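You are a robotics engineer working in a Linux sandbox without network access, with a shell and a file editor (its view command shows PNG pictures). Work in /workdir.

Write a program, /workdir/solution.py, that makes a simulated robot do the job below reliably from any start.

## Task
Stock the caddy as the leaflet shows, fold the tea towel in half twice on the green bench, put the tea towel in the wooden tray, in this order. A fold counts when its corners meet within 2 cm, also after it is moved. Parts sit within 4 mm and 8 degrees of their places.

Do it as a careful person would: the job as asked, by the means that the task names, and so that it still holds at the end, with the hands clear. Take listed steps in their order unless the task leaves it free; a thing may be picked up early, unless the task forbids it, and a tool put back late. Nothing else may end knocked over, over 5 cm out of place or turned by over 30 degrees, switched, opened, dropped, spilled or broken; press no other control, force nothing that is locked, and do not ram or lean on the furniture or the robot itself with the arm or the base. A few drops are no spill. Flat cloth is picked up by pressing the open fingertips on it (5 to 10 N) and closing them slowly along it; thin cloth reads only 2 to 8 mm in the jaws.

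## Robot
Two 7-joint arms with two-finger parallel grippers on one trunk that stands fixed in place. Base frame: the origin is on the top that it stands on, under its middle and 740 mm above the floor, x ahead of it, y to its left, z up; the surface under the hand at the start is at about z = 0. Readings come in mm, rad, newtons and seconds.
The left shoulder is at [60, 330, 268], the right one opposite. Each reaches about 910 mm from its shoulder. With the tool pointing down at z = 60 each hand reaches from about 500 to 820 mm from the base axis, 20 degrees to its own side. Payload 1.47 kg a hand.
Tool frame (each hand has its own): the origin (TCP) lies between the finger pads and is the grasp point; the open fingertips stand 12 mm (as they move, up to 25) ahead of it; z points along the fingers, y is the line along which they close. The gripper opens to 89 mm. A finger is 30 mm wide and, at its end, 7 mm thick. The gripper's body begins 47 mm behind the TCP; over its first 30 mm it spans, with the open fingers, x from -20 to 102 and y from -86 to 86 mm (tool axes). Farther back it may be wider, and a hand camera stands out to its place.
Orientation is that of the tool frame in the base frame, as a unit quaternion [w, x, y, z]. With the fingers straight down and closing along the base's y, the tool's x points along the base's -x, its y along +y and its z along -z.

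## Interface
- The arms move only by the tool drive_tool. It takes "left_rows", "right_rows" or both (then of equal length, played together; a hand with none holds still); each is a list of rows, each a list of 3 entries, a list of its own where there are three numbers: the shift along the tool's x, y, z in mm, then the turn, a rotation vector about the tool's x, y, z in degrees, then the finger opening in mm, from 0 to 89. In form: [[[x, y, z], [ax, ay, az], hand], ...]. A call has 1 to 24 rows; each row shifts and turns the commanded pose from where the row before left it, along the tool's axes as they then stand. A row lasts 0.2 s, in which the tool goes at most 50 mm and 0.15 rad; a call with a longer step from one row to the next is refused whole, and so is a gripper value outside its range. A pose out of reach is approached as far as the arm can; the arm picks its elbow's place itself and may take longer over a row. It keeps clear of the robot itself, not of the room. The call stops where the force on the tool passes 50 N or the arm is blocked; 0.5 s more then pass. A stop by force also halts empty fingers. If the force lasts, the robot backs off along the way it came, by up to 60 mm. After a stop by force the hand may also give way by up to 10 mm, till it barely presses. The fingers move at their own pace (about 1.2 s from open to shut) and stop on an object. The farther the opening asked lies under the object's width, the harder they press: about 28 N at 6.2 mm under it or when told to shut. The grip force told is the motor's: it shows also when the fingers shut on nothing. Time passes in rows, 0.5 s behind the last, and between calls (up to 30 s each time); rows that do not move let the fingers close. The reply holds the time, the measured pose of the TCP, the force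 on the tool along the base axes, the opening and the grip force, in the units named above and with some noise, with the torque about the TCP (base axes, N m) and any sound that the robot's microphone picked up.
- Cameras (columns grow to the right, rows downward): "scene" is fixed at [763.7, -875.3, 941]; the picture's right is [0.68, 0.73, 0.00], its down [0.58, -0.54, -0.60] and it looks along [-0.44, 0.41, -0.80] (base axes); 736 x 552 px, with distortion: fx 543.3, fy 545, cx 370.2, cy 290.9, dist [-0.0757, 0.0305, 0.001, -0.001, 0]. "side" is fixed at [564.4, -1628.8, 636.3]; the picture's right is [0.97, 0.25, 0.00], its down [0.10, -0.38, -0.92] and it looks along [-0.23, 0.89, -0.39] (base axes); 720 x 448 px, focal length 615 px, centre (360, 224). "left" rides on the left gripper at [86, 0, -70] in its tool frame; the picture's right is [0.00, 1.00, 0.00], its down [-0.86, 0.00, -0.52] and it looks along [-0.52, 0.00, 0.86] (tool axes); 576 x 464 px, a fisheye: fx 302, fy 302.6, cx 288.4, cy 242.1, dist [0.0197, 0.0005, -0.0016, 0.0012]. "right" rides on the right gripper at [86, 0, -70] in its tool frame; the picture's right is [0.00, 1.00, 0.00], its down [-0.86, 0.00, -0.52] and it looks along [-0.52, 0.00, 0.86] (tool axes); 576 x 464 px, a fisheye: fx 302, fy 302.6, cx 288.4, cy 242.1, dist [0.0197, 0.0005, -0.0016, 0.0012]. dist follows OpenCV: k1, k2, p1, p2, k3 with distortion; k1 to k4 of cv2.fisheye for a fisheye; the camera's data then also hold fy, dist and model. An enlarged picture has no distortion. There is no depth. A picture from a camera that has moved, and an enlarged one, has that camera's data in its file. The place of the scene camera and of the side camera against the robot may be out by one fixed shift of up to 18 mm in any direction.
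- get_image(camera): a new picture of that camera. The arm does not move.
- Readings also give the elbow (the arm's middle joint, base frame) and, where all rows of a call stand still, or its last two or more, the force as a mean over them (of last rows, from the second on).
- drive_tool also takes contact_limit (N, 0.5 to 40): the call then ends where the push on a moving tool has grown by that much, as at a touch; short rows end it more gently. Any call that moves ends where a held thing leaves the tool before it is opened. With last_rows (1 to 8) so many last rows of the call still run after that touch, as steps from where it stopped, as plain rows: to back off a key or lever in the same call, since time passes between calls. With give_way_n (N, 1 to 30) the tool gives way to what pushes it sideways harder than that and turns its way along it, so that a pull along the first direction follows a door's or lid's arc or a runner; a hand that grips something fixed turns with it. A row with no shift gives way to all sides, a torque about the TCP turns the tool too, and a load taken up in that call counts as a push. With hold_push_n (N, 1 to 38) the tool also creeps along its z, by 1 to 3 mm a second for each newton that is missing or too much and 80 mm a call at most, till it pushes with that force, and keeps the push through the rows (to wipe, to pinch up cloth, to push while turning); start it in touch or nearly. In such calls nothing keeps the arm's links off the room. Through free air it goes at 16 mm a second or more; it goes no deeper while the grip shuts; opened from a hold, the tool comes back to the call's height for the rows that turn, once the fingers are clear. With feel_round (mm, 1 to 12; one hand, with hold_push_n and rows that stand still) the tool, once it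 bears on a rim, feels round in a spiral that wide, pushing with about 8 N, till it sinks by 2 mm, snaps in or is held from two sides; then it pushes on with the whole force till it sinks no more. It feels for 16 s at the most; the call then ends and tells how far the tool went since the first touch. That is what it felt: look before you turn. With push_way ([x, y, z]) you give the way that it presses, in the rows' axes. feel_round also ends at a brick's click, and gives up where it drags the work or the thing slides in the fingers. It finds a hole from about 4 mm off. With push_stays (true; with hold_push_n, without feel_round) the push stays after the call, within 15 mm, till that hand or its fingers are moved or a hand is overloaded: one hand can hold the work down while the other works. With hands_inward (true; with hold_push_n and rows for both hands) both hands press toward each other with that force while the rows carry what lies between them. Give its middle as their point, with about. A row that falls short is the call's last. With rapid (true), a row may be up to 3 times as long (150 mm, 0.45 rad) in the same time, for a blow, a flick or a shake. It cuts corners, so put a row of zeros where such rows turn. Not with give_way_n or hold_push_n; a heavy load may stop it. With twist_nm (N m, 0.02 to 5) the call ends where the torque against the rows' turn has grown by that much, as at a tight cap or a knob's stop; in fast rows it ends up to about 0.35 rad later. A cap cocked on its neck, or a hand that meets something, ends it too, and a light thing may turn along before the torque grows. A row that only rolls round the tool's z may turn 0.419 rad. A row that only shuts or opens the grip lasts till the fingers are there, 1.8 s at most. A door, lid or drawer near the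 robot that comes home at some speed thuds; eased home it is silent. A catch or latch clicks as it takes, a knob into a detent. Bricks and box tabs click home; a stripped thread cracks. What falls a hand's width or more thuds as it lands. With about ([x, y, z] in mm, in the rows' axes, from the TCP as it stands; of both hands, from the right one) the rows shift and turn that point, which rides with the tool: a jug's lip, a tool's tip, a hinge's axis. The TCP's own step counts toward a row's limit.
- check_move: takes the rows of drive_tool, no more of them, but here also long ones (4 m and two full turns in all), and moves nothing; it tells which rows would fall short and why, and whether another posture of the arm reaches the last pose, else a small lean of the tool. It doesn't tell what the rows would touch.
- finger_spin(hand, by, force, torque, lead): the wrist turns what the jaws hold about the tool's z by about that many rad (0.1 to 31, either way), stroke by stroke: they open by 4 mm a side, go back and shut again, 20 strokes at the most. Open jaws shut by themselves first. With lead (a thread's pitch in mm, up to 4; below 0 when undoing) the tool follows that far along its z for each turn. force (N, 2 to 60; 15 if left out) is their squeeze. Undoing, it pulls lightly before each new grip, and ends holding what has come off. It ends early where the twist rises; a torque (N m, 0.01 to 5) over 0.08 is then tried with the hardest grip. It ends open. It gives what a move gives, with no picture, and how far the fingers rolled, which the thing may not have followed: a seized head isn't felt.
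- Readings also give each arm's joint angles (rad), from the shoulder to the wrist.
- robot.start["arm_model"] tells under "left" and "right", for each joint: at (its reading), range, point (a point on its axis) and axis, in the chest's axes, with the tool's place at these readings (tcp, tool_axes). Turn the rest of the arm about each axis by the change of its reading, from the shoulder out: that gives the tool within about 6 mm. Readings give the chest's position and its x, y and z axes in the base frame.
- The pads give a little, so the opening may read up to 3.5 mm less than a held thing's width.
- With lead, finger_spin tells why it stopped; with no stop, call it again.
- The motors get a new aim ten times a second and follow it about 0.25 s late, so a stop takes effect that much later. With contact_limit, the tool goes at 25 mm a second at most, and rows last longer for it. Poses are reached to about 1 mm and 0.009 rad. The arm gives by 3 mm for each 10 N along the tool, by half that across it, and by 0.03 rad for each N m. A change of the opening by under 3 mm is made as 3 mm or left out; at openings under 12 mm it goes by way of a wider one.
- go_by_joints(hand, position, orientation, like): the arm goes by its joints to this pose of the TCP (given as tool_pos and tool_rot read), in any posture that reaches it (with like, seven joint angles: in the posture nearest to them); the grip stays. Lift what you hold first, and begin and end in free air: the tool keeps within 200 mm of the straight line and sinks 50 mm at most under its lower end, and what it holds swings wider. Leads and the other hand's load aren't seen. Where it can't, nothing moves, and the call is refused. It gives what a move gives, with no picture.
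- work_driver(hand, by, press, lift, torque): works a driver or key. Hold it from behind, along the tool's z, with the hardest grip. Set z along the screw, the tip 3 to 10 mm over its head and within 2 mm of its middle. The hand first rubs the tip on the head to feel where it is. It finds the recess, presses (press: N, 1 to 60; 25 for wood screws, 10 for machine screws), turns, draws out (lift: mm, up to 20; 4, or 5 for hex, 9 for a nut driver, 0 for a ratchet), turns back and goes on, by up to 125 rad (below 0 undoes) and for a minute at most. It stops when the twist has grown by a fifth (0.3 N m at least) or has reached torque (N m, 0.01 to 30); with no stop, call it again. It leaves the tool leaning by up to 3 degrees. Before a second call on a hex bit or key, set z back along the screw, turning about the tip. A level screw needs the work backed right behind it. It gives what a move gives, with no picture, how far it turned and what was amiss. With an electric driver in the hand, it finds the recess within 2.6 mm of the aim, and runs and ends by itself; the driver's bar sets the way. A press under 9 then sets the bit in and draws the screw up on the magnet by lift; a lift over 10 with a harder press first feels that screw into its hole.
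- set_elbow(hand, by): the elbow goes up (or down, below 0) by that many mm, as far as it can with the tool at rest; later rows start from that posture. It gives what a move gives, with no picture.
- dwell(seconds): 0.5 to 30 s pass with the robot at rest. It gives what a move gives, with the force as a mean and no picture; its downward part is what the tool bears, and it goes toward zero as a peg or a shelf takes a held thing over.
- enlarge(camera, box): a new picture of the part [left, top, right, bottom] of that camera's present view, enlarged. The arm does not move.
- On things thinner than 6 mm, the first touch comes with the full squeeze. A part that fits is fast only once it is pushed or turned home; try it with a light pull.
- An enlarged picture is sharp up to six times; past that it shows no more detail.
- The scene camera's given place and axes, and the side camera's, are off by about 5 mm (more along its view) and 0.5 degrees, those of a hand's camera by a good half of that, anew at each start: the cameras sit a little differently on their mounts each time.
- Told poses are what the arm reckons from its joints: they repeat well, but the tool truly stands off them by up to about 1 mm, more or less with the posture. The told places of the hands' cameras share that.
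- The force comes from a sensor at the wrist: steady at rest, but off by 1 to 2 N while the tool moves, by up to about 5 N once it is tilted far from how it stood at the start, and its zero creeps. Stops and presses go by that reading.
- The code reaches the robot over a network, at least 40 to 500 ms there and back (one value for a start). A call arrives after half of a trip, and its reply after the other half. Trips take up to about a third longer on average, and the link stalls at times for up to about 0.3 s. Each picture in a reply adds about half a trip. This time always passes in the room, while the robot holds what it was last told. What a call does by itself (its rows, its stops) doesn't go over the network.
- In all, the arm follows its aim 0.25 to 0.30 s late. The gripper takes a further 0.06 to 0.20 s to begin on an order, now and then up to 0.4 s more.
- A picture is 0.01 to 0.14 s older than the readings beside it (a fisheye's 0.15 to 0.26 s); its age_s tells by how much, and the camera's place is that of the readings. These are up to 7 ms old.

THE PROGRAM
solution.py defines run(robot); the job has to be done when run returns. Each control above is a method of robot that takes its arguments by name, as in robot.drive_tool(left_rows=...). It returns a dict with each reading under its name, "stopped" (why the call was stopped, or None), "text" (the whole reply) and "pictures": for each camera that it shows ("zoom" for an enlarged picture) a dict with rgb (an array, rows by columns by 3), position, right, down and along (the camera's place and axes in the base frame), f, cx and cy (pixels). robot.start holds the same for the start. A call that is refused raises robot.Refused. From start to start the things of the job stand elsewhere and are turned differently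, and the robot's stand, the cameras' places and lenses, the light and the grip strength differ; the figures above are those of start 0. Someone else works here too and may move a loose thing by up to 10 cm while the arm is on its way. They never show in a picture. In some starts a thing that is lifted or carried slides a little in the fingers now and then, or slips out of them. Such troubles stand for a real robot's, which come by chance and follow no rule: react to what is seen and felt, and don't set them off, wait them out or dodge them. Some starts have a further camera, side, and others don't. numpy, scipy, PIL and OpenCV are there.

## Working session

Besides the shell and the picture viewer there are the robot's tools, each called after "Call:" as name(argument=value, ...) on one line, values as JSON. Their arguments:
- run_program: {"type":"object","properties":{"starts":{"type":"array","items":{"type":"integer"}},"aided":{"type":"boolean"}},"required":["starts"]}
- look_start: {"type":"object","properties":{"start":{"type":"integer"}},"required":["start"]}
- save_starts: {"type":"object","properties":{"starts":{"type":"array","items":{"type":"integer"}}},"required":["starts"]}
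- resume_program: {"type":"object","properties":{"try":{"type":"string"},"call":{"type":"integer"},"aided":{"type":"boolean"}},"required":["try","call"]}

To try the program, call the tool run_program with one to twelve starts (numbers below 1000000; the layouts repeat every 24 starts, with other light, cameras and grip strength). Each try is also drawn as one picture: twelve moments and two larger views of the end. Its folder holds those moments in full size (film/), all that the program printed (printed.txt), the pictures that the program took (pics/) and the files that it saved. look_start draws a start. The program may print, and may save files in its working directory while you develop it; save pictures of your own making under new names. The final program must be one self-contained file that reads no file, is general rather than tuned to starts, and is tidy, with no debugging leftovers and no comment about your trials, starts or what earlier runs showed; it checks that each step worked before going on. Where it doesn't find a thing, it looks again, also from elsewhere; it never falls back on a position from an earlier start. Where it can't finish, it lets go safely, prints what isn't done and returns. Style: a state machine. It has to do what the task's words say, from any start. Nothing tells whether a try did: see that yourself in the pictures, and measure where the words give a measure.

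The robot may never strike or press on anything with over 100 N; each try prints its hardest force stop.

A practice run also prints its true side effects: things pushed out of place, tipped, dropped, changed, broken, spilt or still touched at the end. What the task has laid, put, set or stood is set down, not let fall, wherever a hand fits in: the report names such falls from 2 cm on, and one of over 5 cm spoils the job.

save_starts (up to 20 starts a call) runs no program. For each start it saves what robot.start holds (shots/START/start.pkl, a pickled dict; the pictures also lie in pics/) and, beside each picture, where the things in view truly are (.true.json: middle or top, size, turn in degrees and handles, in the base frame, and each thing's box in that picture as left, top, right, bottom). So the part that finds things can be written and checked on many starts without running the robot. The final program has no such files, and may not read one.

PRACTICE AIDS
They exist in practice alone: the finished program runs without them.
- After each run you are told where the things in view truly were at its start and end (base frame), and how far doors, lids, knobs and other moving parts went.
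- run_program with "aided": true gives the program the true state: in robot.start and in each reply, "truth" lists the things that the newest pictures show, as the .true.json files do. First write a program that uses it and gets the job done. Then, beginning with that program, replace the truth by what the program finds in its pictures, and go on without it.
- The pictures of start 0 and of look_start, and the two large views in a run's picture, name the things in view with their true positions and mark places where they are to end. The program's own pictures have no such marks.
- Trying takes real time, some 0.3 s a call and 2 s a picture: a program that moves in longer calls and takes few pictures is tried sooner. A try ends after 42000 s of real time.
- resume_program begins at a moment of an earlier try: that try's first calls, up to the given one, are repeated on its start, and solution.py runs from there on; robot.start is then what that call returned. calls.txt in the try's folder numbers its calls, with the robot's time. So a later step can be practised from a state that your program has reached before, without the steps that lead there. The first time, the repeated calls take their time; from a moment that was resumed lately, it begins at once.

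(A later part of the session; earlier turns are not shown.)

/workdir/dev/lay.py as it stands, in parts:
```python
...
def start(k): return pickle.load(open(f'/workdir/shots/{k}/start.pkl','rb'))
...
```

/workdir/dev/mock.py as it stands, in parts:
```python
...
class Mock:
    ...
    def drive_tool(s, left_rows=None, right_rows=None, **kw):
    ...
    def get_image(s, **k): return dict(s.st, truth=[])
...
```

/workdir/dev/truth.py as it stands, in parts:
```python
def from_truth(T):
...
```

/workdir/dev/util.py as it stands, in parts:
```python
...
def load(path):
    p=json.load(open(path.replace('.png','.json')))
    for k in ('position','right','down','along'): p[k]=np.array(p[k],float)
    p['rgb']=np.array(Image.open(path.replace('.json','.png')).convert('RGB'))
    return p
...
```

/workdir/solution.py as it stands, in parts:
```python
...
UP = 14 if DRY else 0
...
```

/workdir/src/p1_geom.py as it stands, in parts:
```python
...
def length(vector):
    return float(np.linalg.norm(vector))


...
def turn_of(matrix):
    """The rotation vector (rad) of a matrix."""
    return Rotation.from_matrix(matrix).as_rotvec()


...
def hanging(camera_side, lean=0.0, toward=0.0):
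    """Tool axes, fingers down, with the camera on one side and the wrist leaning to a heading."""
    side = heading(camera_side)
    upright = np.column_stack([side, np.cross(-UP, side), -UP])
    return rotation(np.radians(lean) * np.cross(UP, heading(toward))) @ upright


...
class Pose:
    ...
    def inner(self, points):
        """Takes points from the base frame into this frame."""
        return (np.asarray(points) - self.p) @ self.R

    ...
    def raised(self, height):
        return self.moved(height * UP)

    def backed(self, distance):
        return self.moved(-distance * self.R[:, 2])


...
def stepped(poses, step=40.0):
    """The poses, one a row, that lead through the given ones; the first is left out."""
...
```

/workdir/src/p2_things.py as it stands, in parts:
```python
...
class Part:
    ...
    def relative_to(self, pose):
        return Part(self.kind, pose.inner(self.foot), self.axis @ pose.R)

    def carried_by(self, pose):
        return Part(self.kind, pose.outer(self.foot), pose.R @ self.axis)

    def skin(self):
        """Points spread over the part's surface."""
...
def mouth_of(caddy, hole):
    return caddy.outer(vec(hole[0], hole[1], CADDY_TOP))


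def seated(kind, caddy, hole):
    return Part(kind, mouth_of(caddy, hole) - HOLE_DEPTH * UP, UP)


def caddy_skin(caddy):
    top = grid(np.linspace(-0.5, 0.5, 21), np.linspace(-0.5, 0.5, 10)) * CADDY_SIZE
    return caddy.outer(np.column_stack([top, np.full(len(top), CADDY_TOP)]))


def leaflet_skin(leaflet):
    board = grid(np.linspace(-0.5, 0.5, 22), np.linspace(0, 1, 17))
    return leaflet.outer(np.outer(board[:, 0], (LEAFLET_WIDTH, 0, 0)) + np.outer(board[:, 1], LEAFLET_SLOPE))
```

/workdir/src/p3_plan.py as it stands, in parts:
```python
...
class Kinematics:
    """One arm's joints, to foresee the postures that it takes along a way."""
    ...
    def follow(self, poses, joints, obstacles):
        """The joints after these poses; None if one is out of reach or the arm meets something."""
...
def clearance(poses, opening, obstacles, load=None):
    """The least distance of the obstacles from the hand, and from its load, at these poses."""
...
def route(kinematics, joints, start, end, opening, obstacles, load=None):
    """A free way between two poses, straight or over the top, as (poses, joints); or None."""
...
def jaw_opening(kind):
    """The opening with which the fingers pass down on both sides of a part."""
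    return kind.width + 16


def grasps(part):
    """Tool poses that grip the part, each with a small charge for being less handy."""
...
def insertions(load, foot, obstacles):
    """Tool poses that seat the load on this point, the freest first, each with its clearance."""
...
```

```bash
cd /workdir; cat dev/lay.py dev/truth.py dev/util.py dev/mk.sh dev/mock.py dev/logs.sh tmp/t.py tmp/t2.py; cat shots/0/pics/*scene*.true.json | head -c 5000; ls shots/0 shots/0/pics
```

```text
import json, pickle, numpy as np
def things(k):
    out=[]
    for cam in ('scene','right','side'):
        try: T=json.load(open(f'/workdir/shots/{k}/pics/000_{cam}.true.json'))
        except FileNotFoundError: continue
        for t in (T['things'] if isinstance(T,dict) else T):
            if not any(t['name']==o['name'] and t.get('centre')==o.get('centre') for o in out): out.append(t)
    return out
def start(k): return pickle.load(open(f'/workdir/shots/{k}/start.pkl','rb'))
def src(*names):
    return ''.join(open(f'/workdir/src/{n}.py').read() for n in names)
def from_truth(T):
    W = dict(parts=[])
    for t in (T['things'] if isinstance(T, dict) else T):
        n = t['name']
        if n == 'paint caddy': W['caddy'] = level_pose(*t['centre'][:2], t['yaw'])
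        elif n == 'leaflet': W['leaflet'] = level_pose(*(vec(*t['centre'])+96.5*heading(t['yaw']-90))[:2], t['yaw'])
        elif 'bottle' in n or 'beaker' in n or n == 'stubby brush':
            kind = BRUSH if 'brush' in n else BEAKER if 'beaker' in n else BOTTLES[n.split()[0]]
            a = heading(t['yaw']+90) if t['tilt'] > 60 else UP
            W['parts'].append(Part(kind, vec(*t['centre'])-a*kind.height/2, a))
    return W
import json, numpy as np, cv2, sys
sys.path.insert(0,'/workdir/dev')
from base import *
from PIL import Image
def load(path):
    p=json.load(open(path.replace('.png','.json')))
    for k in ('position','right','down','along'): p[k]=np.array(p[k],float)
    p['rgb']=np.array(Image.open(path.replace('.json','.png')).convert('RGB'))
    return p
def ortho(p,x0,x1,y0,y1,z,s=1.0):
    """rows = x, cols = y"""
    xs=np.arange(x0,x1,s); ys=np.arange(y0,y1,s)
    X,Y=np.meshgrid(xs,ys,indexing='ij')
    uv=project(p,np.c_[X.ravel(),Y.ravel(),np.full(X.size,z)]).astype(np.float32)
    return cv2.remap(p['rgb'],uv[:,0].reshape(X.shape),uv[:,1].reshape(X.shape),cv2.INTER_LINEAR)
def ray(p,uv):
    uv=np.atleast_2d(np.array(uv,float))
    x=(uv[:,0]-p['cx'])/p['f']; y=(uv[:,1]-p['cy'])/p.get('fy',p['f'])
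    assert 'model' not in p
    return x[:,None]*p['right']+y[:,None]*p['down']+p['along']
def onz(p,uv,z):
    d=ray(p,uv); return p['position']+d*((z-p['position'][2])/d[:,2])[:,None]
#!/bin/bash
# mk.sh "variant" files...
cd /workdir; v="$1"; shift; (cd dev; cat "$@"; echo "VARIANT = $v") > solution.py
"""offline kinematic check: python3 dev/mock.py [start]  (runs solution.py on a mock robot)"""
import sys, pickle, numpy as np, os
sys.path.insert(0,'/workdir/dev')
from kin import Kin, rod
from scipy.spatial.transform import Rotation as Rot
H = ('left','right')
def segd(a,b,c,d):
    t=np.linspace(0,1,12)[:,None]; return np.linalg.norm((a+(b-a)*t)[:,None]-(c+(d-c)*t)[None],axis=2).min()
class Mock:
    class Refused(Exception): pass
    def __init__(s, k):
        s.start = pickle.load(open(f'/workdir/shots/{k}/start.pkl','rb')); s.st = dict(s.start); s.n = 0; s.t = 0
        s.K = {h: Kin(s.start, h) for h in H}; s.q = {h: np.array(s.start[h+'_joint angles']) for h in H}
        s.P = {h: list(s.K[h].fk(s.q[h])[:2]) for h in H}
    def reply(s):
        for h in H:
            s.st[h+'_tool_pos'] = s.P[h][0].round(1).tolist(); s.st[h+'_tool_rot'] = np.roll(Rot.from_matrix(s.P[h][1]).as_quat(),1).tolist(); s.st[h+'_joint angles'] = s.q[h].round(2).tolist()
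        s.st['stopped'] = None; s.st['clock'] = round(s.t,1)
        return dict(s.st)
    def set_elbow(s, hand, by):
        s.n += 1; s.q[hand] = s.K[hand].elbow(s.q[hand], by); return s.reply()
    def go_by_joints(s, hand, position, orientation, like=None):
        s.n += 1; R = Rot.from_quat(np.roll(orientation,-1)).as_matrix(); s.P[hand] = [np.array(position), R]
        s.q[hand], ok = s.K[hand].ik(*s.P[hand], like if like is not None else s.q[hand]); assert ok; return s.reply()
    def drive_tool(s, left_rows=None, right_rows=None, **kw):
        s.n += 1; rows = {'left': left_rows, 'right': right_rows}; N = len(left_rows or right_rows); bad = {}; assert N <= 24
        for i in range(N):
            A = {}
            for h in H:
                ok = True
                if rows[h]:
                    d, a, g = rows[h][i]; p, R = s.P[h]; assert np.linalg.norm(d) <= 50 and np.radians(np.linalg.norm(a)) <= .42 and 0 <= g <= 89
                    s.P[h] = [p+R@d, R@rod(np.radians(a))]; s.st[h+'_finger_gap'] = g
                    s.q[h], ok = s.K[h].ik(*s.P[h], s.q[h])
                p, R, P, _ = s.K[h].fk(s.q[h]); A[h] = P; q = s.q[h]; m = np.minimum(q-s.K[h].rng[:,0], s.K[h].rng[:,1]-q); d = np.linalg.norm(P[5]-P[0])
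                pole = min(segd(P[k], P[k+1], np.array([30,0,100.]), np.array([-140,0,650.])) for k in (1,3))
                for name, v, ok in (('reach', np.linalg.norm(p-s.P[h][0]), ok), ('far', d, d < 638), ('limit j%d' % (m.argmin()+1), 100*m.min(), m.min() > .03), ('elbowx', P[2:4,0].min(), P[2:4,0].min() > -128), ('elbowy', P[2:4,1].max(), P[2:4,1].max() < 410), ('pole', pole, pole > 95)):
                    if not ok: bad.setdefault((h, name), []).append((i, round(v), s.P[h][0].round().astype(int).tolist()))
            L, R = A['left'], A['right']; W = {h: s.P[h][0]-247*s.P[h][1][:,2] for h in H}
            m = min(segd(L[3],L[4],R[3],R[4]), segd(L[3],L[4],W['right'],s.P['right'][0]), segd(R[3],R[4],W['left'],s.P['left'][0]))
            if m < 100: bad.setdefault('arms', []).append((i, round(m)))
        s.t += .2*N+.8
        for k, v in bad.items(): print('call', s.n, k, 'rows', v[0][0], '-', v[-1][0], 'of', N, 'min', min(v, key=lambda x: x[1])[1:], 'max', max(v, key=lambda x: x[1])[1:])
        return s.reply()
    def get_image(s, **k): return dict(s.st, truth=[])
    enlarge = get_image
if __name__ == '__main__':
    os.chdir('/workdir/tmp'); open('log.txt','w')
    src = open('/workdir/solution.py').read().replace('DRY = False', 'DRY = True').replace('UP = 14 if DRY', 'UP = 0 if DRY'); g = {}; exec(src, g)
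    m = Mock(int(sys.argv[1]) if sys.argv[1:] else 2); g['run'](m); print('calls', m.n, 'time', m.t)
#!/bin/bash
cd /workdir; for r in $(ls -dv runs/$1*); do echo -n "${r#runs/} "; grep -E '^##|stopped in' $r/log.txt | sed -E 's/^## //; s/ None//; s/ [0-9.]+deg//g; s/, /,/g; s/ mid .*//' | grep -vE "${X:-^$}" | cut -c1-${W:-170}; done
import sys,time; sys.path.insert(0,'/workdir/dev')
from lay import *
exec(src('p0_head','p1_geom','p2_things','p3_plan')); exec(open('/workdir/dev/truth.py').read())
for k in range(24):
    W=from_truth(things(k)); st=start(k); K=Kinematics(st,'right'); caddy=W['caddy']; parts=W['parts']
    fixed=[caddy_skin(caddy),leaflet_skin(W['leaflet'])]
    home=Pose(vec(330,-660,260),hanging(0,15,180)); q=np.array(st['right_joint angles'])
    s0=K.forward(q)[0]; r=route(K,q,s0,home,89,np.vstack(fixed+[p.skin() for p in parts])); qh=r[1]
    out=[]; t0=time.time(); free=list(BRUSH_HOLES); placed=[]
    for kind in [BRUSH]*3+[BEAKER]+list(BOTTLES.values()):
        holes=free if kind is BRUSH else [BEAKER_HOLE] if kind is BEAKER else [BOTTLE_HOLES[list(BOTTLES.values()).index(kind)]]
        opts=[]
        for part in [p for p in parts if p.kind is kind][:1 if kind is not BRUSH else 3]:
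            obs=np.vstack(fixed+[p.skin() for p in parts+placed if p is not part])
            far=np.vstack(fixed+[p.skin() for p in parts+placed if p is not part and not(p.kind is BRUSH and p.lean>60)])
            for hole in holes[:1]:
                cache=None
                for g,ch in grasps(part):
                    c=clearance([g,g.raised(30),g.raised(70)],jaw_opening(kind),far); load=part.relative_to(g)
                    if c<2: continue
                    if kind is BRUSH or cache is None: cache=insertions(load,seated(kind,caddy,hole).foot,obs)
                    for put,room in cache[:8]: opts.append((min(c,room,25)-ch,c,room,g,put,part,hole,load,obs,ch))
        opts.sort(key=lambda o:-o[0]); ok=None
        if not opts: print('no opts',k,kind.name,out,c); break
        for n,o in enumerate(opts):
            _,c,room,g,put,part,hole,load,obs,ch=o
            r=route(K,qh,home,g.raised(70),jaw_opening(kind),obs)
            if not r: continue
            q=K.follow(stepped([g.raised(70),g,g.raised(110)]),r[1],obs)
            if q is None: continue
            r=route(K,q,g.raised(110),put.raised(100),2*kind.radius,obs,load)
            if not r: continue
            q=K.follow(stepped([put.raised(100),put,put.backed(40),put.backed(40).raised(100)]),r[1],obs)
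            if q is None: continue
            ok=o; break
        if ok is None: out.append('FAIL'); o=opts[0]
        else: out.append('%2d/%2d r%2d a%2d s%4d n%d'%(c,room,abs(np.degrees(np.arcsin(g.R[2,1]))),90-angle_between(load.axis,vec(0,0,-1)) if kind is BRUSH else 0,angle_of(put.R@vec(1,0,-1)),n))
        parts=[p for p in parts if p is not o[5]]; placed.append(seated(kind,caddy,o[6]))
        if kind is BRUSH: free.remove(o[6])
    print(k,' | '.join(out),'%.0fs'%(time.time()-t0),flush=True)
import sys,time; sys.path.insert(0,'/workdir/dev')
from lay import *
exec(src('p0_head','p1_geom','p2_things','p3_plan')); exec(open('/workdir/dev/truth.py').read())
for k in (0,20,15,13):
    W=from_truth(things(k)); caddy=W['caddy']; parts=W['parts']; B=sorted([p for p in parts if p.kind is BRUSH],key=lambda p:p.foot[1]); part=B[0]
    others=np.vstack([caddy_skin(caddy)]+[p.skin() for p in parts if p.kind is not BRUSH]); pl=np.vstack([seated(BRUSH,caddy,h).skin() for h in BRUSH_HOLES[:2]])
    print(k, part.middle.round(), [p.foot.round()[:2].tolist() for p in parts if p.kind is not BRUSH])
    print(' '.join('%d/%d:%d,%d,%d'%(np.degrees(np.arcsin(-g.R[:,2]@part.axis))+.5,np.degrees(np.arcsin(g.R[2,1])),*[clearance([g,g.raised(30),g.raised(70)],28,o) for o in (others,B[1].skin(),pl)]) for g,_ in grasps(part)))
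{"time_s": 0.0, "things": [{"name": "paint caddy", "centre": [183.0, -655.0, 23.0], "size": [240.0, 112.0, 45.0], "yaw": 106.0, "tilt": 0, "foot_top_z": [0.0, 45.0], "box": [185, 278, 310, 403]}, {"name": "rinsing beaker", "centre": [331.0, -815.0, 35.0], "size": [50.0, 50.0, 70.0], "yaw": 63.0, "tilt": 0, "foot_top_z": [0.0, 70.0], "box": [204, 418, 242, 461]}, {"name": "purple paint bottle", "centre": [430.0, -783.0, 50.0], "size": [33.0, 33.0, 100.0], "yaw": 177.0, "tilt": 0, "foot_top_z": [0.0, 100.0], "box": [260, 448, 286, 486]}, {"name": "orange paint bottle", "centre": [425.0, -700.0, 50.0], "size": [33.0, 33.0, 100.0], "yaw": 159.0, "tilt": 0, "foot_top_z": [0.0, 100.0], "box": [298, 413, 321, 452]}, {"name": "black paint bottle", "centre": [365.0, -703.0, 50.0], "size": [33.0, 33.0, 100.0], "yaw": -179.0, "tilt": 0, "foot_top_z": [0.0, 100.0], "box": [274, 389, 298, 430]}, {"name": "stubby brush", "centre": [392.0, -639.0, 22.0], "size": [12.0, 12.0, 150.0], "yaw": 99.0, "tilt": 90, "foot_top_z": [16.0, 28.0], "box": [294, 380, 359, 431]}, {"name": "stubby brush", "centre": [385.0, -597.0, 22.0], "size": [12.0, 12.0, 150.0], "yaw": 99.0, "tilt": 90, "foot_top_z": [16.0, 28.0], "box": [309, 364, 374, 413]}, {"name": "stubby brush", "centre": [378.0, -556.0, 22.0], "size": [12.0, 12.0, 150.0], "yaw": 99.0, "tilt": 90, "foot_top_z": [16.0, 28.0], "box": [323, 349, 388, 396]}, {"name": "tea towel", "centre": [300.0, -306.0, 1.0], "corners": [[166.0, -119.0, 1.0], [157.0, -482.0, 1.0], [440.0, -485.0, 1.0], [449.0, -121.0, 1.0]], "top_z": 3.0, "own_corners": [[449.0, -121.0, 1.0], [166.0, -119.0, 1.0], [157.0, -482.0, 1.0], [440.0, -485.0, 1.0]], "lies_open": 1.0, "box": [312, 210, 522, 376]}, {"name": "green bench", "top": [170.0, -280.0, 0.0], "size": [1480.0, 680.0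], "yaw": 90.0}, {"name": "towel tray", "top": [320.0, 10.0, 5.0], "size": [180.0, 220.0], "yaw": 90.0}, {"name": "leaflet", "centre": [-30.0, -709.0, 133.0], "size": [420.0, 193.0, 265.0], "yaw": 90.0, "tilt": 0, "foot_top_z": [0.0, 265.0], "box": [6, 139, 280, 383]}, {"name": "wooden tray", "centre": [320.0, 10.0, 15.0], "size": [190.0, 230.0, 30.0], "yaw": 90.0, "tilt": 0, "foot_top_z": [0.0, 30.0], "box": [454, 170, 577, 264]}]}shots/0:
pics
start.pkl

shots/0/pics:
000_left.json
000_left.png
000_left.true.json
000_right.json
000_right.png
000_right.true.json
000_scene.json
000_scene.png
000_scene.true.json
000_side.json
000_side.png
000_side.true.json
```

View /workdir/start0/pics/000_scene.png

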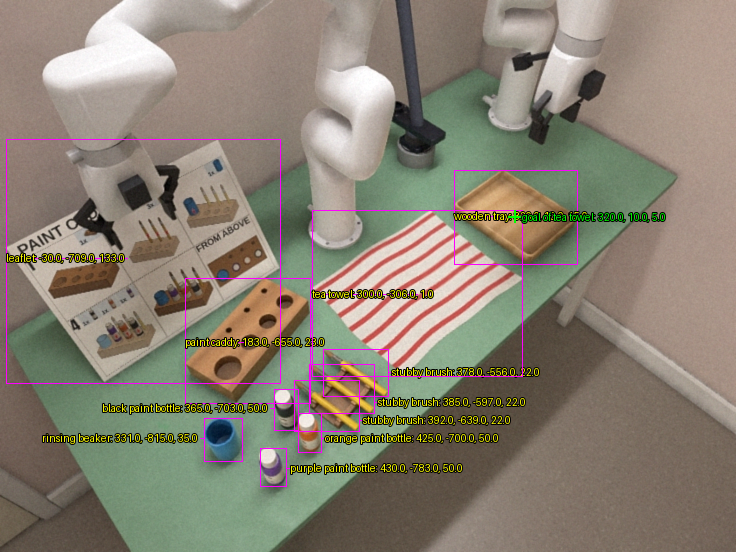

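View /workdir/start0/pics/000_right.png

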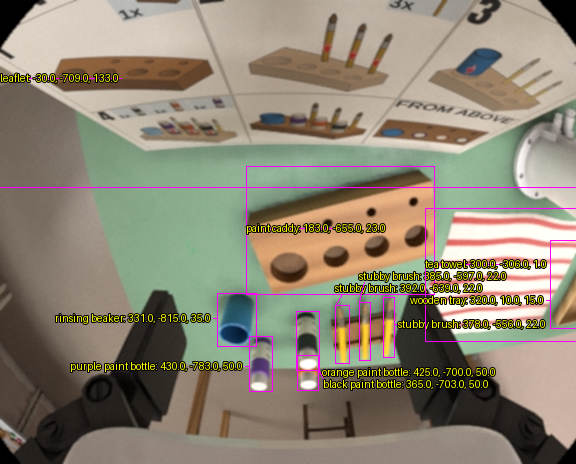

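```bash
cd /workdir; cat shots/0/pics/000_right.json; echo; ls runs/014*/pics | head; cat runs/002*/pics/00[2-3]*zoom*.json | head -c 1500; python3 - <<'E'
import pickle
s=pickle.load(open('shots/3/start.pkl','rb'))
for k,v in s.items():
    if k=='pictures':
        for c,p in v.items(): print(c,{a:(b if a!='rgb' else b.shape) for a,b in p.items()})
    elif k not in('text','truth','arm_model'): print(k,v)
E
```

```text
{"position": [-17.1, -731.2, 372.7], "right": [-0.0014, 1.0, -0.0007], "down": [0.8561, 0.0016, 0.5168], "along": [0.5168, 0.0001, -0.8561], "f": 302.0, "cx": 288.4, "cy": 242.1, "fy": 302.6, "dist": [0.0197, 0.0005, -0.0016, 0.0012], "model": "fisheye", "age_s": 0.223}
049_right.json
049_right.png
050_scene.json
050_scene.png
055_side.json
055_side.png
056_zoom.json
056_zoom.png
060_zoom.json
060_zoom.png
stopped None
clock 0.0
left_tool_pos [455.0, -85.5, 288.8]
left_tool_rot [0.0, 0.0, 1.0, 0.0]
left_wrist_force [0.0, 0.0, 0.0]
left_ft_torque [0.0, 0.0, 0.0]
left_finger_gap 88.8
left_finger_force 0.1
left_joint angles [0.744, 0.337, 0.084, 1.435, -0.028, 1.372, -2.313]
left_elbow [165.1, 227.8, 527.0]
right_tool_pos [68.5, -730.6, 300.9]
right_tool_rot [0.0, 0.0, 1.0, 0.0]
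right_wrist_force [0.0, 0.0, 0.0]
right_ft_torque [0.0, 0.0, 0.0]
right_finger_gap 88.8
right_finger_force 0.0
right_joint angles [-1.391, -0.269, -0.14, 2.107, -0.038, 1.302, 1.625]
right_elbow [47.9, -304.2, 563.9]
chest position [-0.0, 0.1, 268.3]
chest axes [[1.0, 0.0, 0.0], [0.0, 1.0, 0.0], [0.0, 0.0, 1.0]]
scene {'position': array([  517.2, -1025.7,   802.8]), 'right': array([0.9192, 0.3938, 0.    ]), 'down': array([ 0.2927, -0.6833, -0.6689]), 'along': array([-0.2634,  0.6149, -0.7433]), 'f': 494.9, 'cx': 370.2, 'cy': 290.9, 'fy': 496.4, 'dist': array([-0.0757,  0.0305,  0.001 , -0.001 ,  0.    ]), 'model': 'radial', 'age_s': 0.116, 'rgb': (552, 736, 3)}
right {'position': array([ -17.2, -731.2,  371. ]), 'right': array([-0.0016,  1.    ,  0.001 ]), 'down': array([8.564e-01, 7.000e-04, 5.163e-01]), 'along': array([ 0.5163,  0.0017, -0.8564]), 'f': 302.0, 'cx': 288.4, 'cy': 242.1, 'fy': 302.6, 'dist': array([ 0.0197,  0.0005, -0.0016,  0.0012]), 'model': 'fisheye', 'age_s': 0.221, 'rgb': (464, 576, 3)}
left {'position': array([370.7, -86. , 355.5]), 'right': array([-7.e-04,  1.e+00,  7.e-04]), 'down': array([8.563e-01, 2.000e-04, 5.165e-01]), 'along': array([ 0.5165,  0.001 , -0.8563]), 'f': 302.0, 'cx': 288.4, 'cy': 242.1, 'fy': 302.6, 'dist': array([ 0.0197,  0.0005, -0.0016,  0.0012]), 'model': 'fisheye', 'age_s': 0.205, 'rgb': (464, 576, 3)}
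side {'position': array([  941.1, -1783.5,   823. ]), 'right': array([0.9038, 0.4279, 0.    ]), 'down': array([ 0.1792, -0.3784, -0.9081]), 'along': array([-0.3886,  0.8208, -0.4187]), 'f': 615.4, 'cx': 360.0, 'cy': 224.0, 'age_s': 0.061, 'rgb': (448, 720, 3)}cat: 'runs/002*/pics/00[2-3]*zoom*.json': No such file or directory
```

```bash
cd /workdir; cat > src/p4_move.py <<'E'


# -------------------------------------------------------------------------------------- motion

class Arms:
    """Drives the tools along poses and keeps the latest readings."""

    def __init__(self, robot):
        self.robot, self.reading = robot, robot.start
        self.opening = {hand: min(89.0, self.gap(hand)) for hand in HANDS}

    def pose(self, hand):
        w, x, y, z = self.reading[f"{hand}_tool_rot"]
        return Pose(vec(*self.reading[f"{hand}_tool_pos"]), Rotation.from_quat([x, y, z, w]).as_matrix())

    def joints(self, hand):
        return vec(*self.reading[f"{hand}_joint angles"])

    def gap(self, hand):
        return self.reading[f"{hand}_finger_gap"]

    def force(self, hand):
        return vec(*self.reading[f"{hand}_wrist_force"])

    def play(self, ways, openings=None, **options):
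        """Plays poses, one a row, for each hand; tells why the robot stopped early, or None."""
        rows = {}
        for hand, poses in ways.items():
            asked = np.broadcast_to(self.opening[hand] if openings is None else openings, len(poses))
            rows[hand] = [[a.inner(b.p).tolist(), np.degrees(turn_of(a.R.T @ b.R)).tolist(), float(opening)]
                          for a, b, opening in zip([self.pose(hand), *poses], poses, asked)]
        count = len(next(iter(rows.values())))
        for chunk in np.array_split(np.arange(count), -(-count // 24)):
            self.reading = self.robot.drive_tool(
                **{f"{hand}_rows": rows[hand][chunk[0]:chunk[-1] + 1] for hand in rows}, **options)
            self.opening.update({hand: rows[hand][chunk[-1]][2] for hand in rows})
            if self.reading["stopped"]:
                break
        return self.reading["stopped"]

    def move(self, hand, *poses, step=40.0, opening=None, **options):
        return self.play({hand: stepped([self.pose(hand), *poses], step)}, opening, **options)

    def settle(self, hand, pose, tolerance=0.3):
        """Takes out what is left between the tool and this pose after a move."""
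        for _ in range(3):
            here = self.pose(hand)
            if length(pose.p - here.p) < tolerance and length(turn_of(here.R.T @ pose.R)) < 0.004:
                return
            self.move(hand, pose)

    def grip(self, hand, opening):
        """Moves the fingers alone, and tells where they have come to rest."""
        self.play({hand: [self.pose(hand)] * 2}, opening)
        return self.gap(hand)
E
cat > dev/cad1.py <<'E'

def log(*a):
    with open('log.txt', 'a') as f: print(*a, file=f)
def proj(pic, P):
    c = (np.atleast_2d(P) - pic['position']) @ np.array([pic['right'], pic['down'], pic['along']]).T
    r = np.hypot(c[:, 0], c[:, 1]); t = np.arctan2(r, c[:, 2]); k = pic['dist']
    s = t*(1+k[0]*t**2+k[1]*t**4+k[2]*t**6+k[3]*t**8)/np.maximum(r, 1e-9)
    return np.c_[pic['f']*c[:, 0]*s+pic['cx'], pic['fy']*c[:, 1]*s+pic['cy']]
def run(robot):
    A = Arms(robot); K = Kinematics(robot.start, 'right'); H = 'right'
    W = from_truth(robot.start['truth']); caddy = W['caddy']; parts = W['parts']
    fixed = [caddy_skin(caddy), leaflet_skin(W['leaflet'])]; placed = []; free = list(BRUSH_HOLES)
    def st(tag, goal=None):
        r = A.reading; e = '' if goal is None else 'err %s %.2fdeg' % ((A.pose(H).p-goal.p).round(1).tolist(), np.degrees(length(turn_of(goal.R.T@A.pose(H).R))))
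        log(tag, r['clock'], r['stopped'], r['right_tool_pos'], e, 'F', r['right_wrist_force'], r['right_ft_torque'], 'gap', r['right_finger_gap'], r['right_finger_force'])
    def look(tag, *sets):
        r = robot.get_image(camera=H); pic = r['pictures'][H]
        log('  pic', tag, r['clock'], r['right_tool_pos'], r['right_tool_rot'], [(t['name'][:8], t['centre'], t['tilt']) for t in (r['truth']['things'] if isinstance(r['truth'], dict) else r['truth']) if 'tilt' in t and 'leaf' not in t['name'] and 'tray' not in t['name'] and t['centre'][2] > 80])
        for P in sets:
            uv = proj(pic, P); lo, hi = uv.min(0), uv.max(0); c = (lo+hi)/2; h = min(230, max(48, (hi-lo).max()/2+8))
            c = np.clip(c, h, (576-h, 464-h)); robot.enlarge(camera=H, box=[int(c[0]-h), int(c[1]-h), int(c[0]+h), int(c[1]+h)])
    def travel(goal, obs, load=None, opening=None):
        r = route(K, A.joints(H), A.pose(H), goal, A.opening[H], obs, load); assert r, 'no route'
        A.play({H: r[0]}, opening); st('travel', goal)
    allobs = lambda skip=None: np.vstack(fixed+[p.skin() for p in parts+placed if p is not skip])
    for n, view in enumerate([Pose(vec(230,-690,290), hanging(150,0,0)), Pose(vec(330,-700,260), hanging(90)), Pose(vec(370,-700,260), hanging(0,10,180)), Pose(vec(300,-680,260), hanging(0,25,0))]):
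        travel(view, allobs()); look('view%d' % n, caddy_skin(caddy), *([np.vstack([p.skin() for p in parts])] if n < 3 else [leaflet_skin(W['leaflet'])]))
    for kind in [BRUSH]*3+[BEAKER]+list(BOTTLES.values()):
        holes = free if kind is BRUSH else [BEAKER_HOLE] if kind is BEAKER else [BOTTLE_HOLES[list(BOTTLES.values()).index(kind)]]
        opts = []
        for part in [p for p in parts if p.kind is kind]:
            obs = allobs(part); far = np.vstack(fixed+[p.skin() for p in parts+placed if p is not part and not(p.kind is BRUSH and p.lean > 60)])
            hole = holes[0]; cache = None
            for g, ch in grasps(part):
                c = clearance([g, g.raised(30), g.raised(70)], jaw_opening(kind), far); load = part.relative_to(g)
                if c < 2: continue
                if kind is BRUSH or cache is None: cache = insertions(load, seated(kind, caddy, hole).foot, obs)
                for put, room in cache[:8]: opts.append((min(c, room, 25)-ch, c, room, g, put, part, hole, load, obs, ch))
        opts.sort(key=lambda o: -o[0])
        for o in opts:
            _, c, room, g, put, part, hole, load, obs, ch = o
            r = route(K, A.joints(H), A.pose(H), g.raised(70), jaw_opening(kind), obs)
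            if not r: continue
            q = K.follow(stepped([g.raised(70), g, g.raised(110)]), r[1], obs)
            if q is None: continue
            r = route(K, q, g.raised(110), put.raised(70), 2*kind.radius, obs, load)
            if not r: continue
            if K.follow(stepped([put.raised(70), put, put.backed(40), put.backed(40).raised(100)]), r[1], obs) is not None: break
        log('##', kind.name, 'clear %.0f %.0f' % (c, room))
        travel(g.raised(70), obs, opening=jaw_opening(kind)); look('pre', part.skin())
        A.move(H, g, step=12, contact_limit=8); st('down', g)
        A.grip(H, kind.width-7); st('grip', g)
        A.move(H, g.raised(30), step=15); A.move(H, g.raised(110), step=30); st('lift', g.raised(110)); look('held', load.carried_by(A.pose(H)).skin())
        travel(put.raised(70), obs, load); look('over', caddy_skin(caddy))
        A.move(H, put.raised(38), step=16); st('hover', put.raised(38))
        for i in range(2): A.move(H, put.raised(38)); st('  settle', put.raised(38))
        m = mouth_of(caddy, hole); look('hover', m+np.array([[1,1,0],[-1,1,0],[1,-1,0],[-1,-1,0],[0,0,2]])*(hole[2]+4), load.carried_by(A.pose(H)).skin())
        A.move(H, put.raised(18), step=3, contact_limit=4); st('try', put)
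        if A.reading['stopped']:
            look('stuck', m+np.array([[1,1,0],[-1,1,0],[1,-1,0],[-1,-1,0],[0,0,2]])*(hole[2]+4))
            A.play({H: [A.pose(H)]*3}, hold_push_n=9, feel_round=4, push_way=(A.pose(H).R.T@-UP).tolist()); st('feel', put); log('   ', A.reading['text'][:400].replace('\n', ' '))
        if A.pose(H).p[2]-put.p[2] > 2 or not A.reading['stopped']:
            A.move(H, A.pose(H).raised(-35), step=4, contact_limit=6); st('## seat', put)
        A.grip(H, kind.width+12); st('open', put)
        here = A.pose(H); A.move(H, here.backed(40), here.backed(40).raised(80), step=20); st('away')
        look('after', seated(kind, caddy, hole).skin())
        parts = [p for p in parts if p is not part]; placed.append(seated(kind, caddy, hole))
        if kind is BRUSH: free.remove(hole)
E
cat > dev/mk2.sh <<'E'
#!/bin/bash
# mk2.sh files...  (src parts + dev files)
cd /workdir; cat src/p*.py > solution.py; for f in "$@"; do cat dev/$f >> solution.py; done
E
chmod +x dev/mk2.sh; dev/mk2.sh truth.py cad1.py; python3 -c "exec(open('solution.py').read())"
```

```text
(no output)
```

Call:
run_program(starts=[3,9], aided=true)

```text
start 3: the program crashed; ended at 3 s after 2 calls; force stops 0; side effects: none; picture: runs/016_start3/film.png
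truly, at the start (base frame, mm): paint caddy middle [192.0, -643.0, 23.0], turned 87.0 degrees; rinsing beaker middle [372.0, -759.0, 35.0], turned 86.0 degrees; purple paint bottle middle [477.0, -761.0, 50.0], turned -157.0 degrees; orange paint bottle middle [310.0, -605.0, 50.0], turned 165.0 degrees; black paint bottle middle [353.0, -672.0, 50.0], turned -164.0 degrees; stubby brush middle [444.0, -601.0, 22.0], turned 111.0 degrees; stubby brush middle [429.0, -562.0, 22.0], turned 111.0 degrees; stubby brush middle [414.0, -522.0, 22.0], turned 111.0 degrees; tea towel middle [300.0, -306.0, 1.0], its own corners [[449.0, -121.0, 1.0], [166.0, -119.0, 1.0], [157.0, -482.0, 1.0], [440.0, -485.0, 1.0]], 100% lying open; green bench top [170.0, -280.0, 0.0], turned 90.0 degrees; towel tray top [320.0, 10.0, 5.0], turned 90.0 degrees; leaflet middle [-11.0, -643.0, 133.0], turned 98.0 degrees; wooden tray middle [320.0, 10.0, 15.0], turned 90.0 degrees
truly, at the end (base frame, mm): paint caddy middle [192.0, -643.0, 23.0], turned 87.0 degrees; rinsing beaker middle [372.0, -759.0, 35.0], turned 86.0 degrees; purple paint bottle middle [477.0, -761.0, 50.0], turned -157.0 degrees; orange paint bottle middle [310.0, -605.0, 50.0], turned 165.0 degrees; black paint bottle middle [353.0, -672.0, 50.0], turned -164.0 degrees; stubby brush middle [444.0, -601.0, 22.0], turned 111.0 degrees; stubby brush middle [429.0, -562.0, 22.0], turned 111.0 degrees; stubby brush middle [414.0, -522.0, 22.0], turned 111.0 degrees; tea towel middle [300.0, -306.0, 1.0], its own corners [[449.0, -121.0, 1.0], [166.0, -119.0, 1.0], [157.0, -482.0, 1.0], [440.0, -485.0, 1.0]], 100% lying open; green bench top [170.0, -280.0, 0.0], turned 90.0 degrees; towel tray top [320.0, 10.0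, 5.0], turned 90.0 degrees; leaflet middle [-11.0, -643.0, 133.0], turned 98.0 degrees; wooden tray middle [320.0, 10.0, 15.0], turned 90.0 degrees; brush rest middle [439.0, -558.0, 12.0], turned 111.0 degrees
Traceback (most recent call last):
  File "solution.py", line 498, in run
    travel(view, allobs()); look('view%d' % n, caddy_skin(caddy), *([np.vstack([p.skin() for p in parts])] if n < 3 else [leaflet_skin(W['leaflet'])]))
                            ~~~~^^^^^^^^^^^^^^^^^^^^^^^^^^^^^^^^^^^^^^^^^^^^^^^^^^^^^^^^^^^^^^^^^^^^^^^^^^^^^^^^^^^^^^^^^^^^^^^^^^^^^^^^^^^^^^^^^^^^^^^
  File "solution.py", line 489, in look
    log('  pic', tag, r['clock'], r['right_tool_pos'], r['right_tool_rot'], [(t['name'][:8], t['centre'], t['tilt']) for t in (r['truth']['things'] if isinstance(r['truth'], dict) else r['truth']) if 'tilt' in t and 'leaf' not in t['name'] and 'tray' not in t['name'] and t['centre'][2] > 80])
                      ~^^^^^^^^^
KeyError: 'clock'

start 9: the program crashed; ended at 3 s after 2 calls; force stops 0; side effects: none; picture: runs/016_start9/film.png
truly, at the start (base frame, mm): paint caddy middle [178.0, -684.0, 23.0], turned 83.0 degrees; rinsing beaker middle [354.0, -740.0, 35.0], turned 63.0 degrees; purple paint bottle middle [305.0, -844.0, 50.0], turned -164.0 degrees; orange paint bottle middle [434.0, -734.0, 50.0], turned 160.0 degrees; black paint bottle middle [291.0, -612.0, 50.0], turned -154.0 degrees; stubby brush middle [407.0, -618.0, 22.0], turned 68.0 degrees; stubby brush middle [422.0, -579.0, 22.0], turned 68.0 degrees; stubby brush middle [438.0, -540.0, 22.0], turned 68.0 degrees; tea towel middle [300.0, -306.0, 1.0], its own corners [[449.0, -121.0, 1.0], [166.0, -119.0, 1.0], [157.0, -482.0, 1.0],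 [440.0, -485.0, 1.0]], 100% lying open; green bench top [170.0, -280.0, 0.0], turned 90.0 degrees; towel tray top [320.0, 10.0, 5.0], turned 90.0 degrees; leaflet middle [-30.0, -638.0, 133.0], turned 84.0 degrees; wooden tray middle [320.0, 10.0, 15.0], turned 90.0 degrees
truly, at the end (base frame, mm): paint caddy middle [178.0, -684.0, 23.0], turned 83.0 degrees; rinsing beaker middle [354.0, -740.0, 35.0], turned 63.0 degrees; purple paint bottle middle [305.0, -844.0, 50.0], turned -164.0 degrees; orange paint bottle middle [434.0, -734.0, 50.0], turned 160.0 degrees; black paint bottle middle [291.0, -612.0, 50.0], turned -154.0 degrees; stubby brush middle [407.0, -618.0, 22.0], turned 68.0 degrees; stubby brush middle [422.0, -579.0, 22.0], turned 68.0 degrees; stubby brush middle [438.0, -540.0, 22.0], turned 68.0 degrees; tea towel middle [300.0, -306.0, 1.0], its own corners [[449.0, -121.0, 1.0], [166.0, -119.0, 1.0], [157.0, -482.0, 1.0], [440.0, -485.0, 1.0]], 100% lying open; green bench top [170.0, -280.0, 0.0], turned 90.0 degrees; towel tray top [320.0, 10.0, 5.0], turned 90.0 degrees; leaflet middle [-30.0, -638.0, 133.0], turned 84.0 degrees; wooden tray middle [320.0, 10.0, 15.0], turned 90.0 degrees; brush rest middle [431.0, -583.0, 12.0], turned 68.0 degrees
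Traceback (most recent call last):
  File "solution.py", line 498, in run
    travel(view, allobs()); look('view%d' % n, caddy_skin(caddy), *([np.vstack([p.skin() for p in parts])] if n < 3 else [leaflet_skin(W['leaflet'])]))
                            ~~~~^^^^^^^^^^^^^^^^^^^^^^^^^^^^^^^^^^^^^^^^^^^^^^^^^^^^^^^^^^^^^^^^^^^^^^^^^^^^^^^^^^^^^^^^^^^^^^^^^^^^^^^^^^^^^^^^^^^^^^^
  File "solution.py", line 489, in look
    log('  pic', tag, r['clock'], r['right_tool_pos'], r['right_tool_rot'], [(t['name'][:8], t['centre'], t['tilt']) for t in (r['truth']['things'] if isinstance(r['truth'], dict) else r['truth']) if 'tilt' in t and 'leaf' not in t['name'] and 'tray' not in t['name'] and t['centre'][2] > 80])
                      ~^^^^^^^^^
KeyError: 'clock'
```

```bash
cd /workdir; cat runs/016_start3/log.txt | cut -c1-260
```

```text
travel 2.3 None [230.1, -689.6, 290.5] err [0.1, 0.4, 0.5] 0.25deg F [0.2, 0.0, -0.6] [-0.01, 0.03, 0.0] gap 88.8 0.0
```

```bash
cd /workdir; sed -i "s/log('  pic', tag, r\['clock'\], r\['right_tool_pos'\], r\['right_tool_rot'\],/log('  pic', tag, A.reading['right_tool_pos'], A.reading['right_tool_rot'],/" dev/cad1.py; dev/mk2.sh truth.py cad1.py
```

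```text
(no output)
```

Call:
run_program(starts=[3,9], aided=true)

```text
start 3: the program ran to its end; ended at 232 s after 185 calls; force stops 0; side effects: none; picture: runs/017_start3/film.png
truly, at the start (base frame, mm): paint caddy middle [192.0, -643.0, 23.0], turned 87.0 degrees; rinsing beaker middle [372.0, -759.0, 35.0], turned 86.0 degrees; purple paint bottle middle [477.0, -761.0, 50.0], turned -157.0 degrees; orange paint bottle middle [310.0, -605.0, 50.0], turned 165.0 degrees; black paint bottle middle [353.0, -672.0, 50.0], turned -164.0 degrees; stubby brush middle [444.0, -601.0, 22.0], turned 111.0 degrees; stubby brush middle [429.0, -562.0, 22.0], turned 111.0 degrees; stubby brush middle [414.0, -522.0, 22.0], turned 111.0 degrees; tea towel middle [300.0, -306.0, 1.0], its own corners [[449.0, -121.0, 1.0], [166.0, -119.0, 1.0], [157.0, -482.0, 1.0], [440.0, -485.0, 1.0]], 100% lying open; green bench top [170.0, -280.0, 0.0], turned 90.0 degrees; towel tray top [320.0, 10.0, 5.0], turned 90.0 degrees; leaflet middle [-11.0, -643.0, 133.0], turned 98.0 degrees; wooden tray middle [320.0, 10.0, 15.0], turned 90.0 degrees
truly, at the end (base frame, mm): paint caddy middle [192.0, -643.0, 23.0], turned 87.0 degrees; rinsing beaker middle [296.0, -729.0, 35.0], turned 84.0 degrees; purple paint bottle middle [209.0, -664.0, 70.0], turned -157.0 degrees; orange paint bottle middle [211.0, -608.0, 70.0], turned 164.0 degrees; black paint bottle middle [216.0, -553.0, 70.0], turned -164.0 degrees; stubby brush middle [163.0, -549.0, 83.0], turned 111.0 degrees; stubby brush middle [161.0, -605.0, 83.0], turned 156.0 degrees; stubby brush middle [157.0, -661.0, 83.0], turned -8.0 degrees; tea towel middle [300.0, -306.0,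 1.0], its own corners [[449.0, -121.0, 1.0], [166.0, -119.0, 1.0], [157.0, -482.0, 1.0], [440.0, -485.0, 1.0]], 100% lying open; green bench top [170.0, -280.0, 0.0], turned 90.0 degrees; towel tray top [320.0, 10.0, 5.0], turned 90.0 degrees; leaflet middle [-11.0, -643.0, 133.0], turned 98.0 degrees; wooden tray middle [320.0, 10.0, 15.0], turned 90.0 degrees; brush rest middle [439.0, -558.0, 12.0], turned 111.0 degrees

start 9: the program crashed; ended at 63 s after 42 calls; force stops 0; side effects: none; picture: runs/017_start9/film.png
truly, at the start (base frame, mm): paint caddy middle [178.0, -684.0, 23.0], turned 83.0 degrees; rinsing beaker middle [354.0, -740.0, 35.0], turned 63.0 degrees; purple paint bottle middle [305.0, -844.0, 50.0], turned -164.0 degrees; orange paint bottle middle [434.0, -734.0, 50.0], turned 160.0 degrees; black paint bottle middle [291.0, -612.0, 50.0], turned -154.0 degrees; stubby brush middle [407.0, -618.0, 22.0], turned 68.0 degrees; stubby brush middle [422.0, -579.0, 22.0], turned 68.0 degrees; stubby brush middle [438.0, -540.0, 22.0], turned 68.0 degrees; tea towel middle [300.0, -306.0, 1.0], its own corners [[449.0, -121.0, 1.0], [166.0, -119.0, 1.0], [157.0, -482.0, 1.0], [440.0, -485.0, 1.0]], 100% lying open; green bench top [170.0, -280.0, 0.0], turned 90.0 degrees; towel tray top [320.0, 10.0, 5.0], turned 90.0 degrees; leaflet middle [-30.0, -638.0, 133.0], turned 84.0 degrees; wooden tray middle [320.0, 10.0, 15.0], turned 90.0 degrees
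truly, at the end (base frame, mm): paint caddy middle [178.0, -684.0, 23.0], turned 83.0 degrees; rinsing beaker middle [354.0, -740.0, 35.0], turned 63.0 degrees; purple paint bottle middle [305.0, -844.0, 50.0], turned -164.0 degrees; orange paint bottle middle [434.0, -734.0, 50.0], turned 160.0 degrees; black paint bottle middle [291.0, -612.0, 50.0], turned -154.0 degrees; stubby brush middle [406.0, -619.0, 22.0], turned 68.0 degrees; stubby brush middle [422.0, -580.0, 22.0], turned 68.0 degrees; stubby brush middle [142.0, -699.0, 83.0], turned -164.0 degrees; tea towel middle [300.0, -306.0, 1.0], its own corners [[449.0, -121.0, 1.0], [166.0, -119.0, 1.0], [157.0, -482.0, 1.0], [440.0, -485.0, 1.0]], 100% lying open; green bench top [170.0, -280.0, 0.0], turned 90.0 degrees; towel tray top [320.0, 10.0, 5.0], turned 90.0 degrees; leaflet middle [-30.0, -638.0, 133.0], turned 84.0 degrees; brush rest middle [431.0, -583.0, 12.0], turned 68.0 degrees; wooden tray middle [320.0, 10.0, 15.0], turned 90.0 degrees
Traceback (most recent call last):
  File "solution.py", line 521, in run
    travel(g.raised(70), obs, opening=jaw_opening(kind)); look('pre', part.skin())
    ~~~~~~^^^^^^^^^^^^^^^^^^^^^^^^^^^^^^^^^^^^^^^^^^^^^^
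  File "solution.py", line 494, in travel
    r = route(K, A.joints(H), A.pose(H), goal, A.opening[H], obs, load); assert r, 'no route'
                                                                                ^
AssertionError: no route
```

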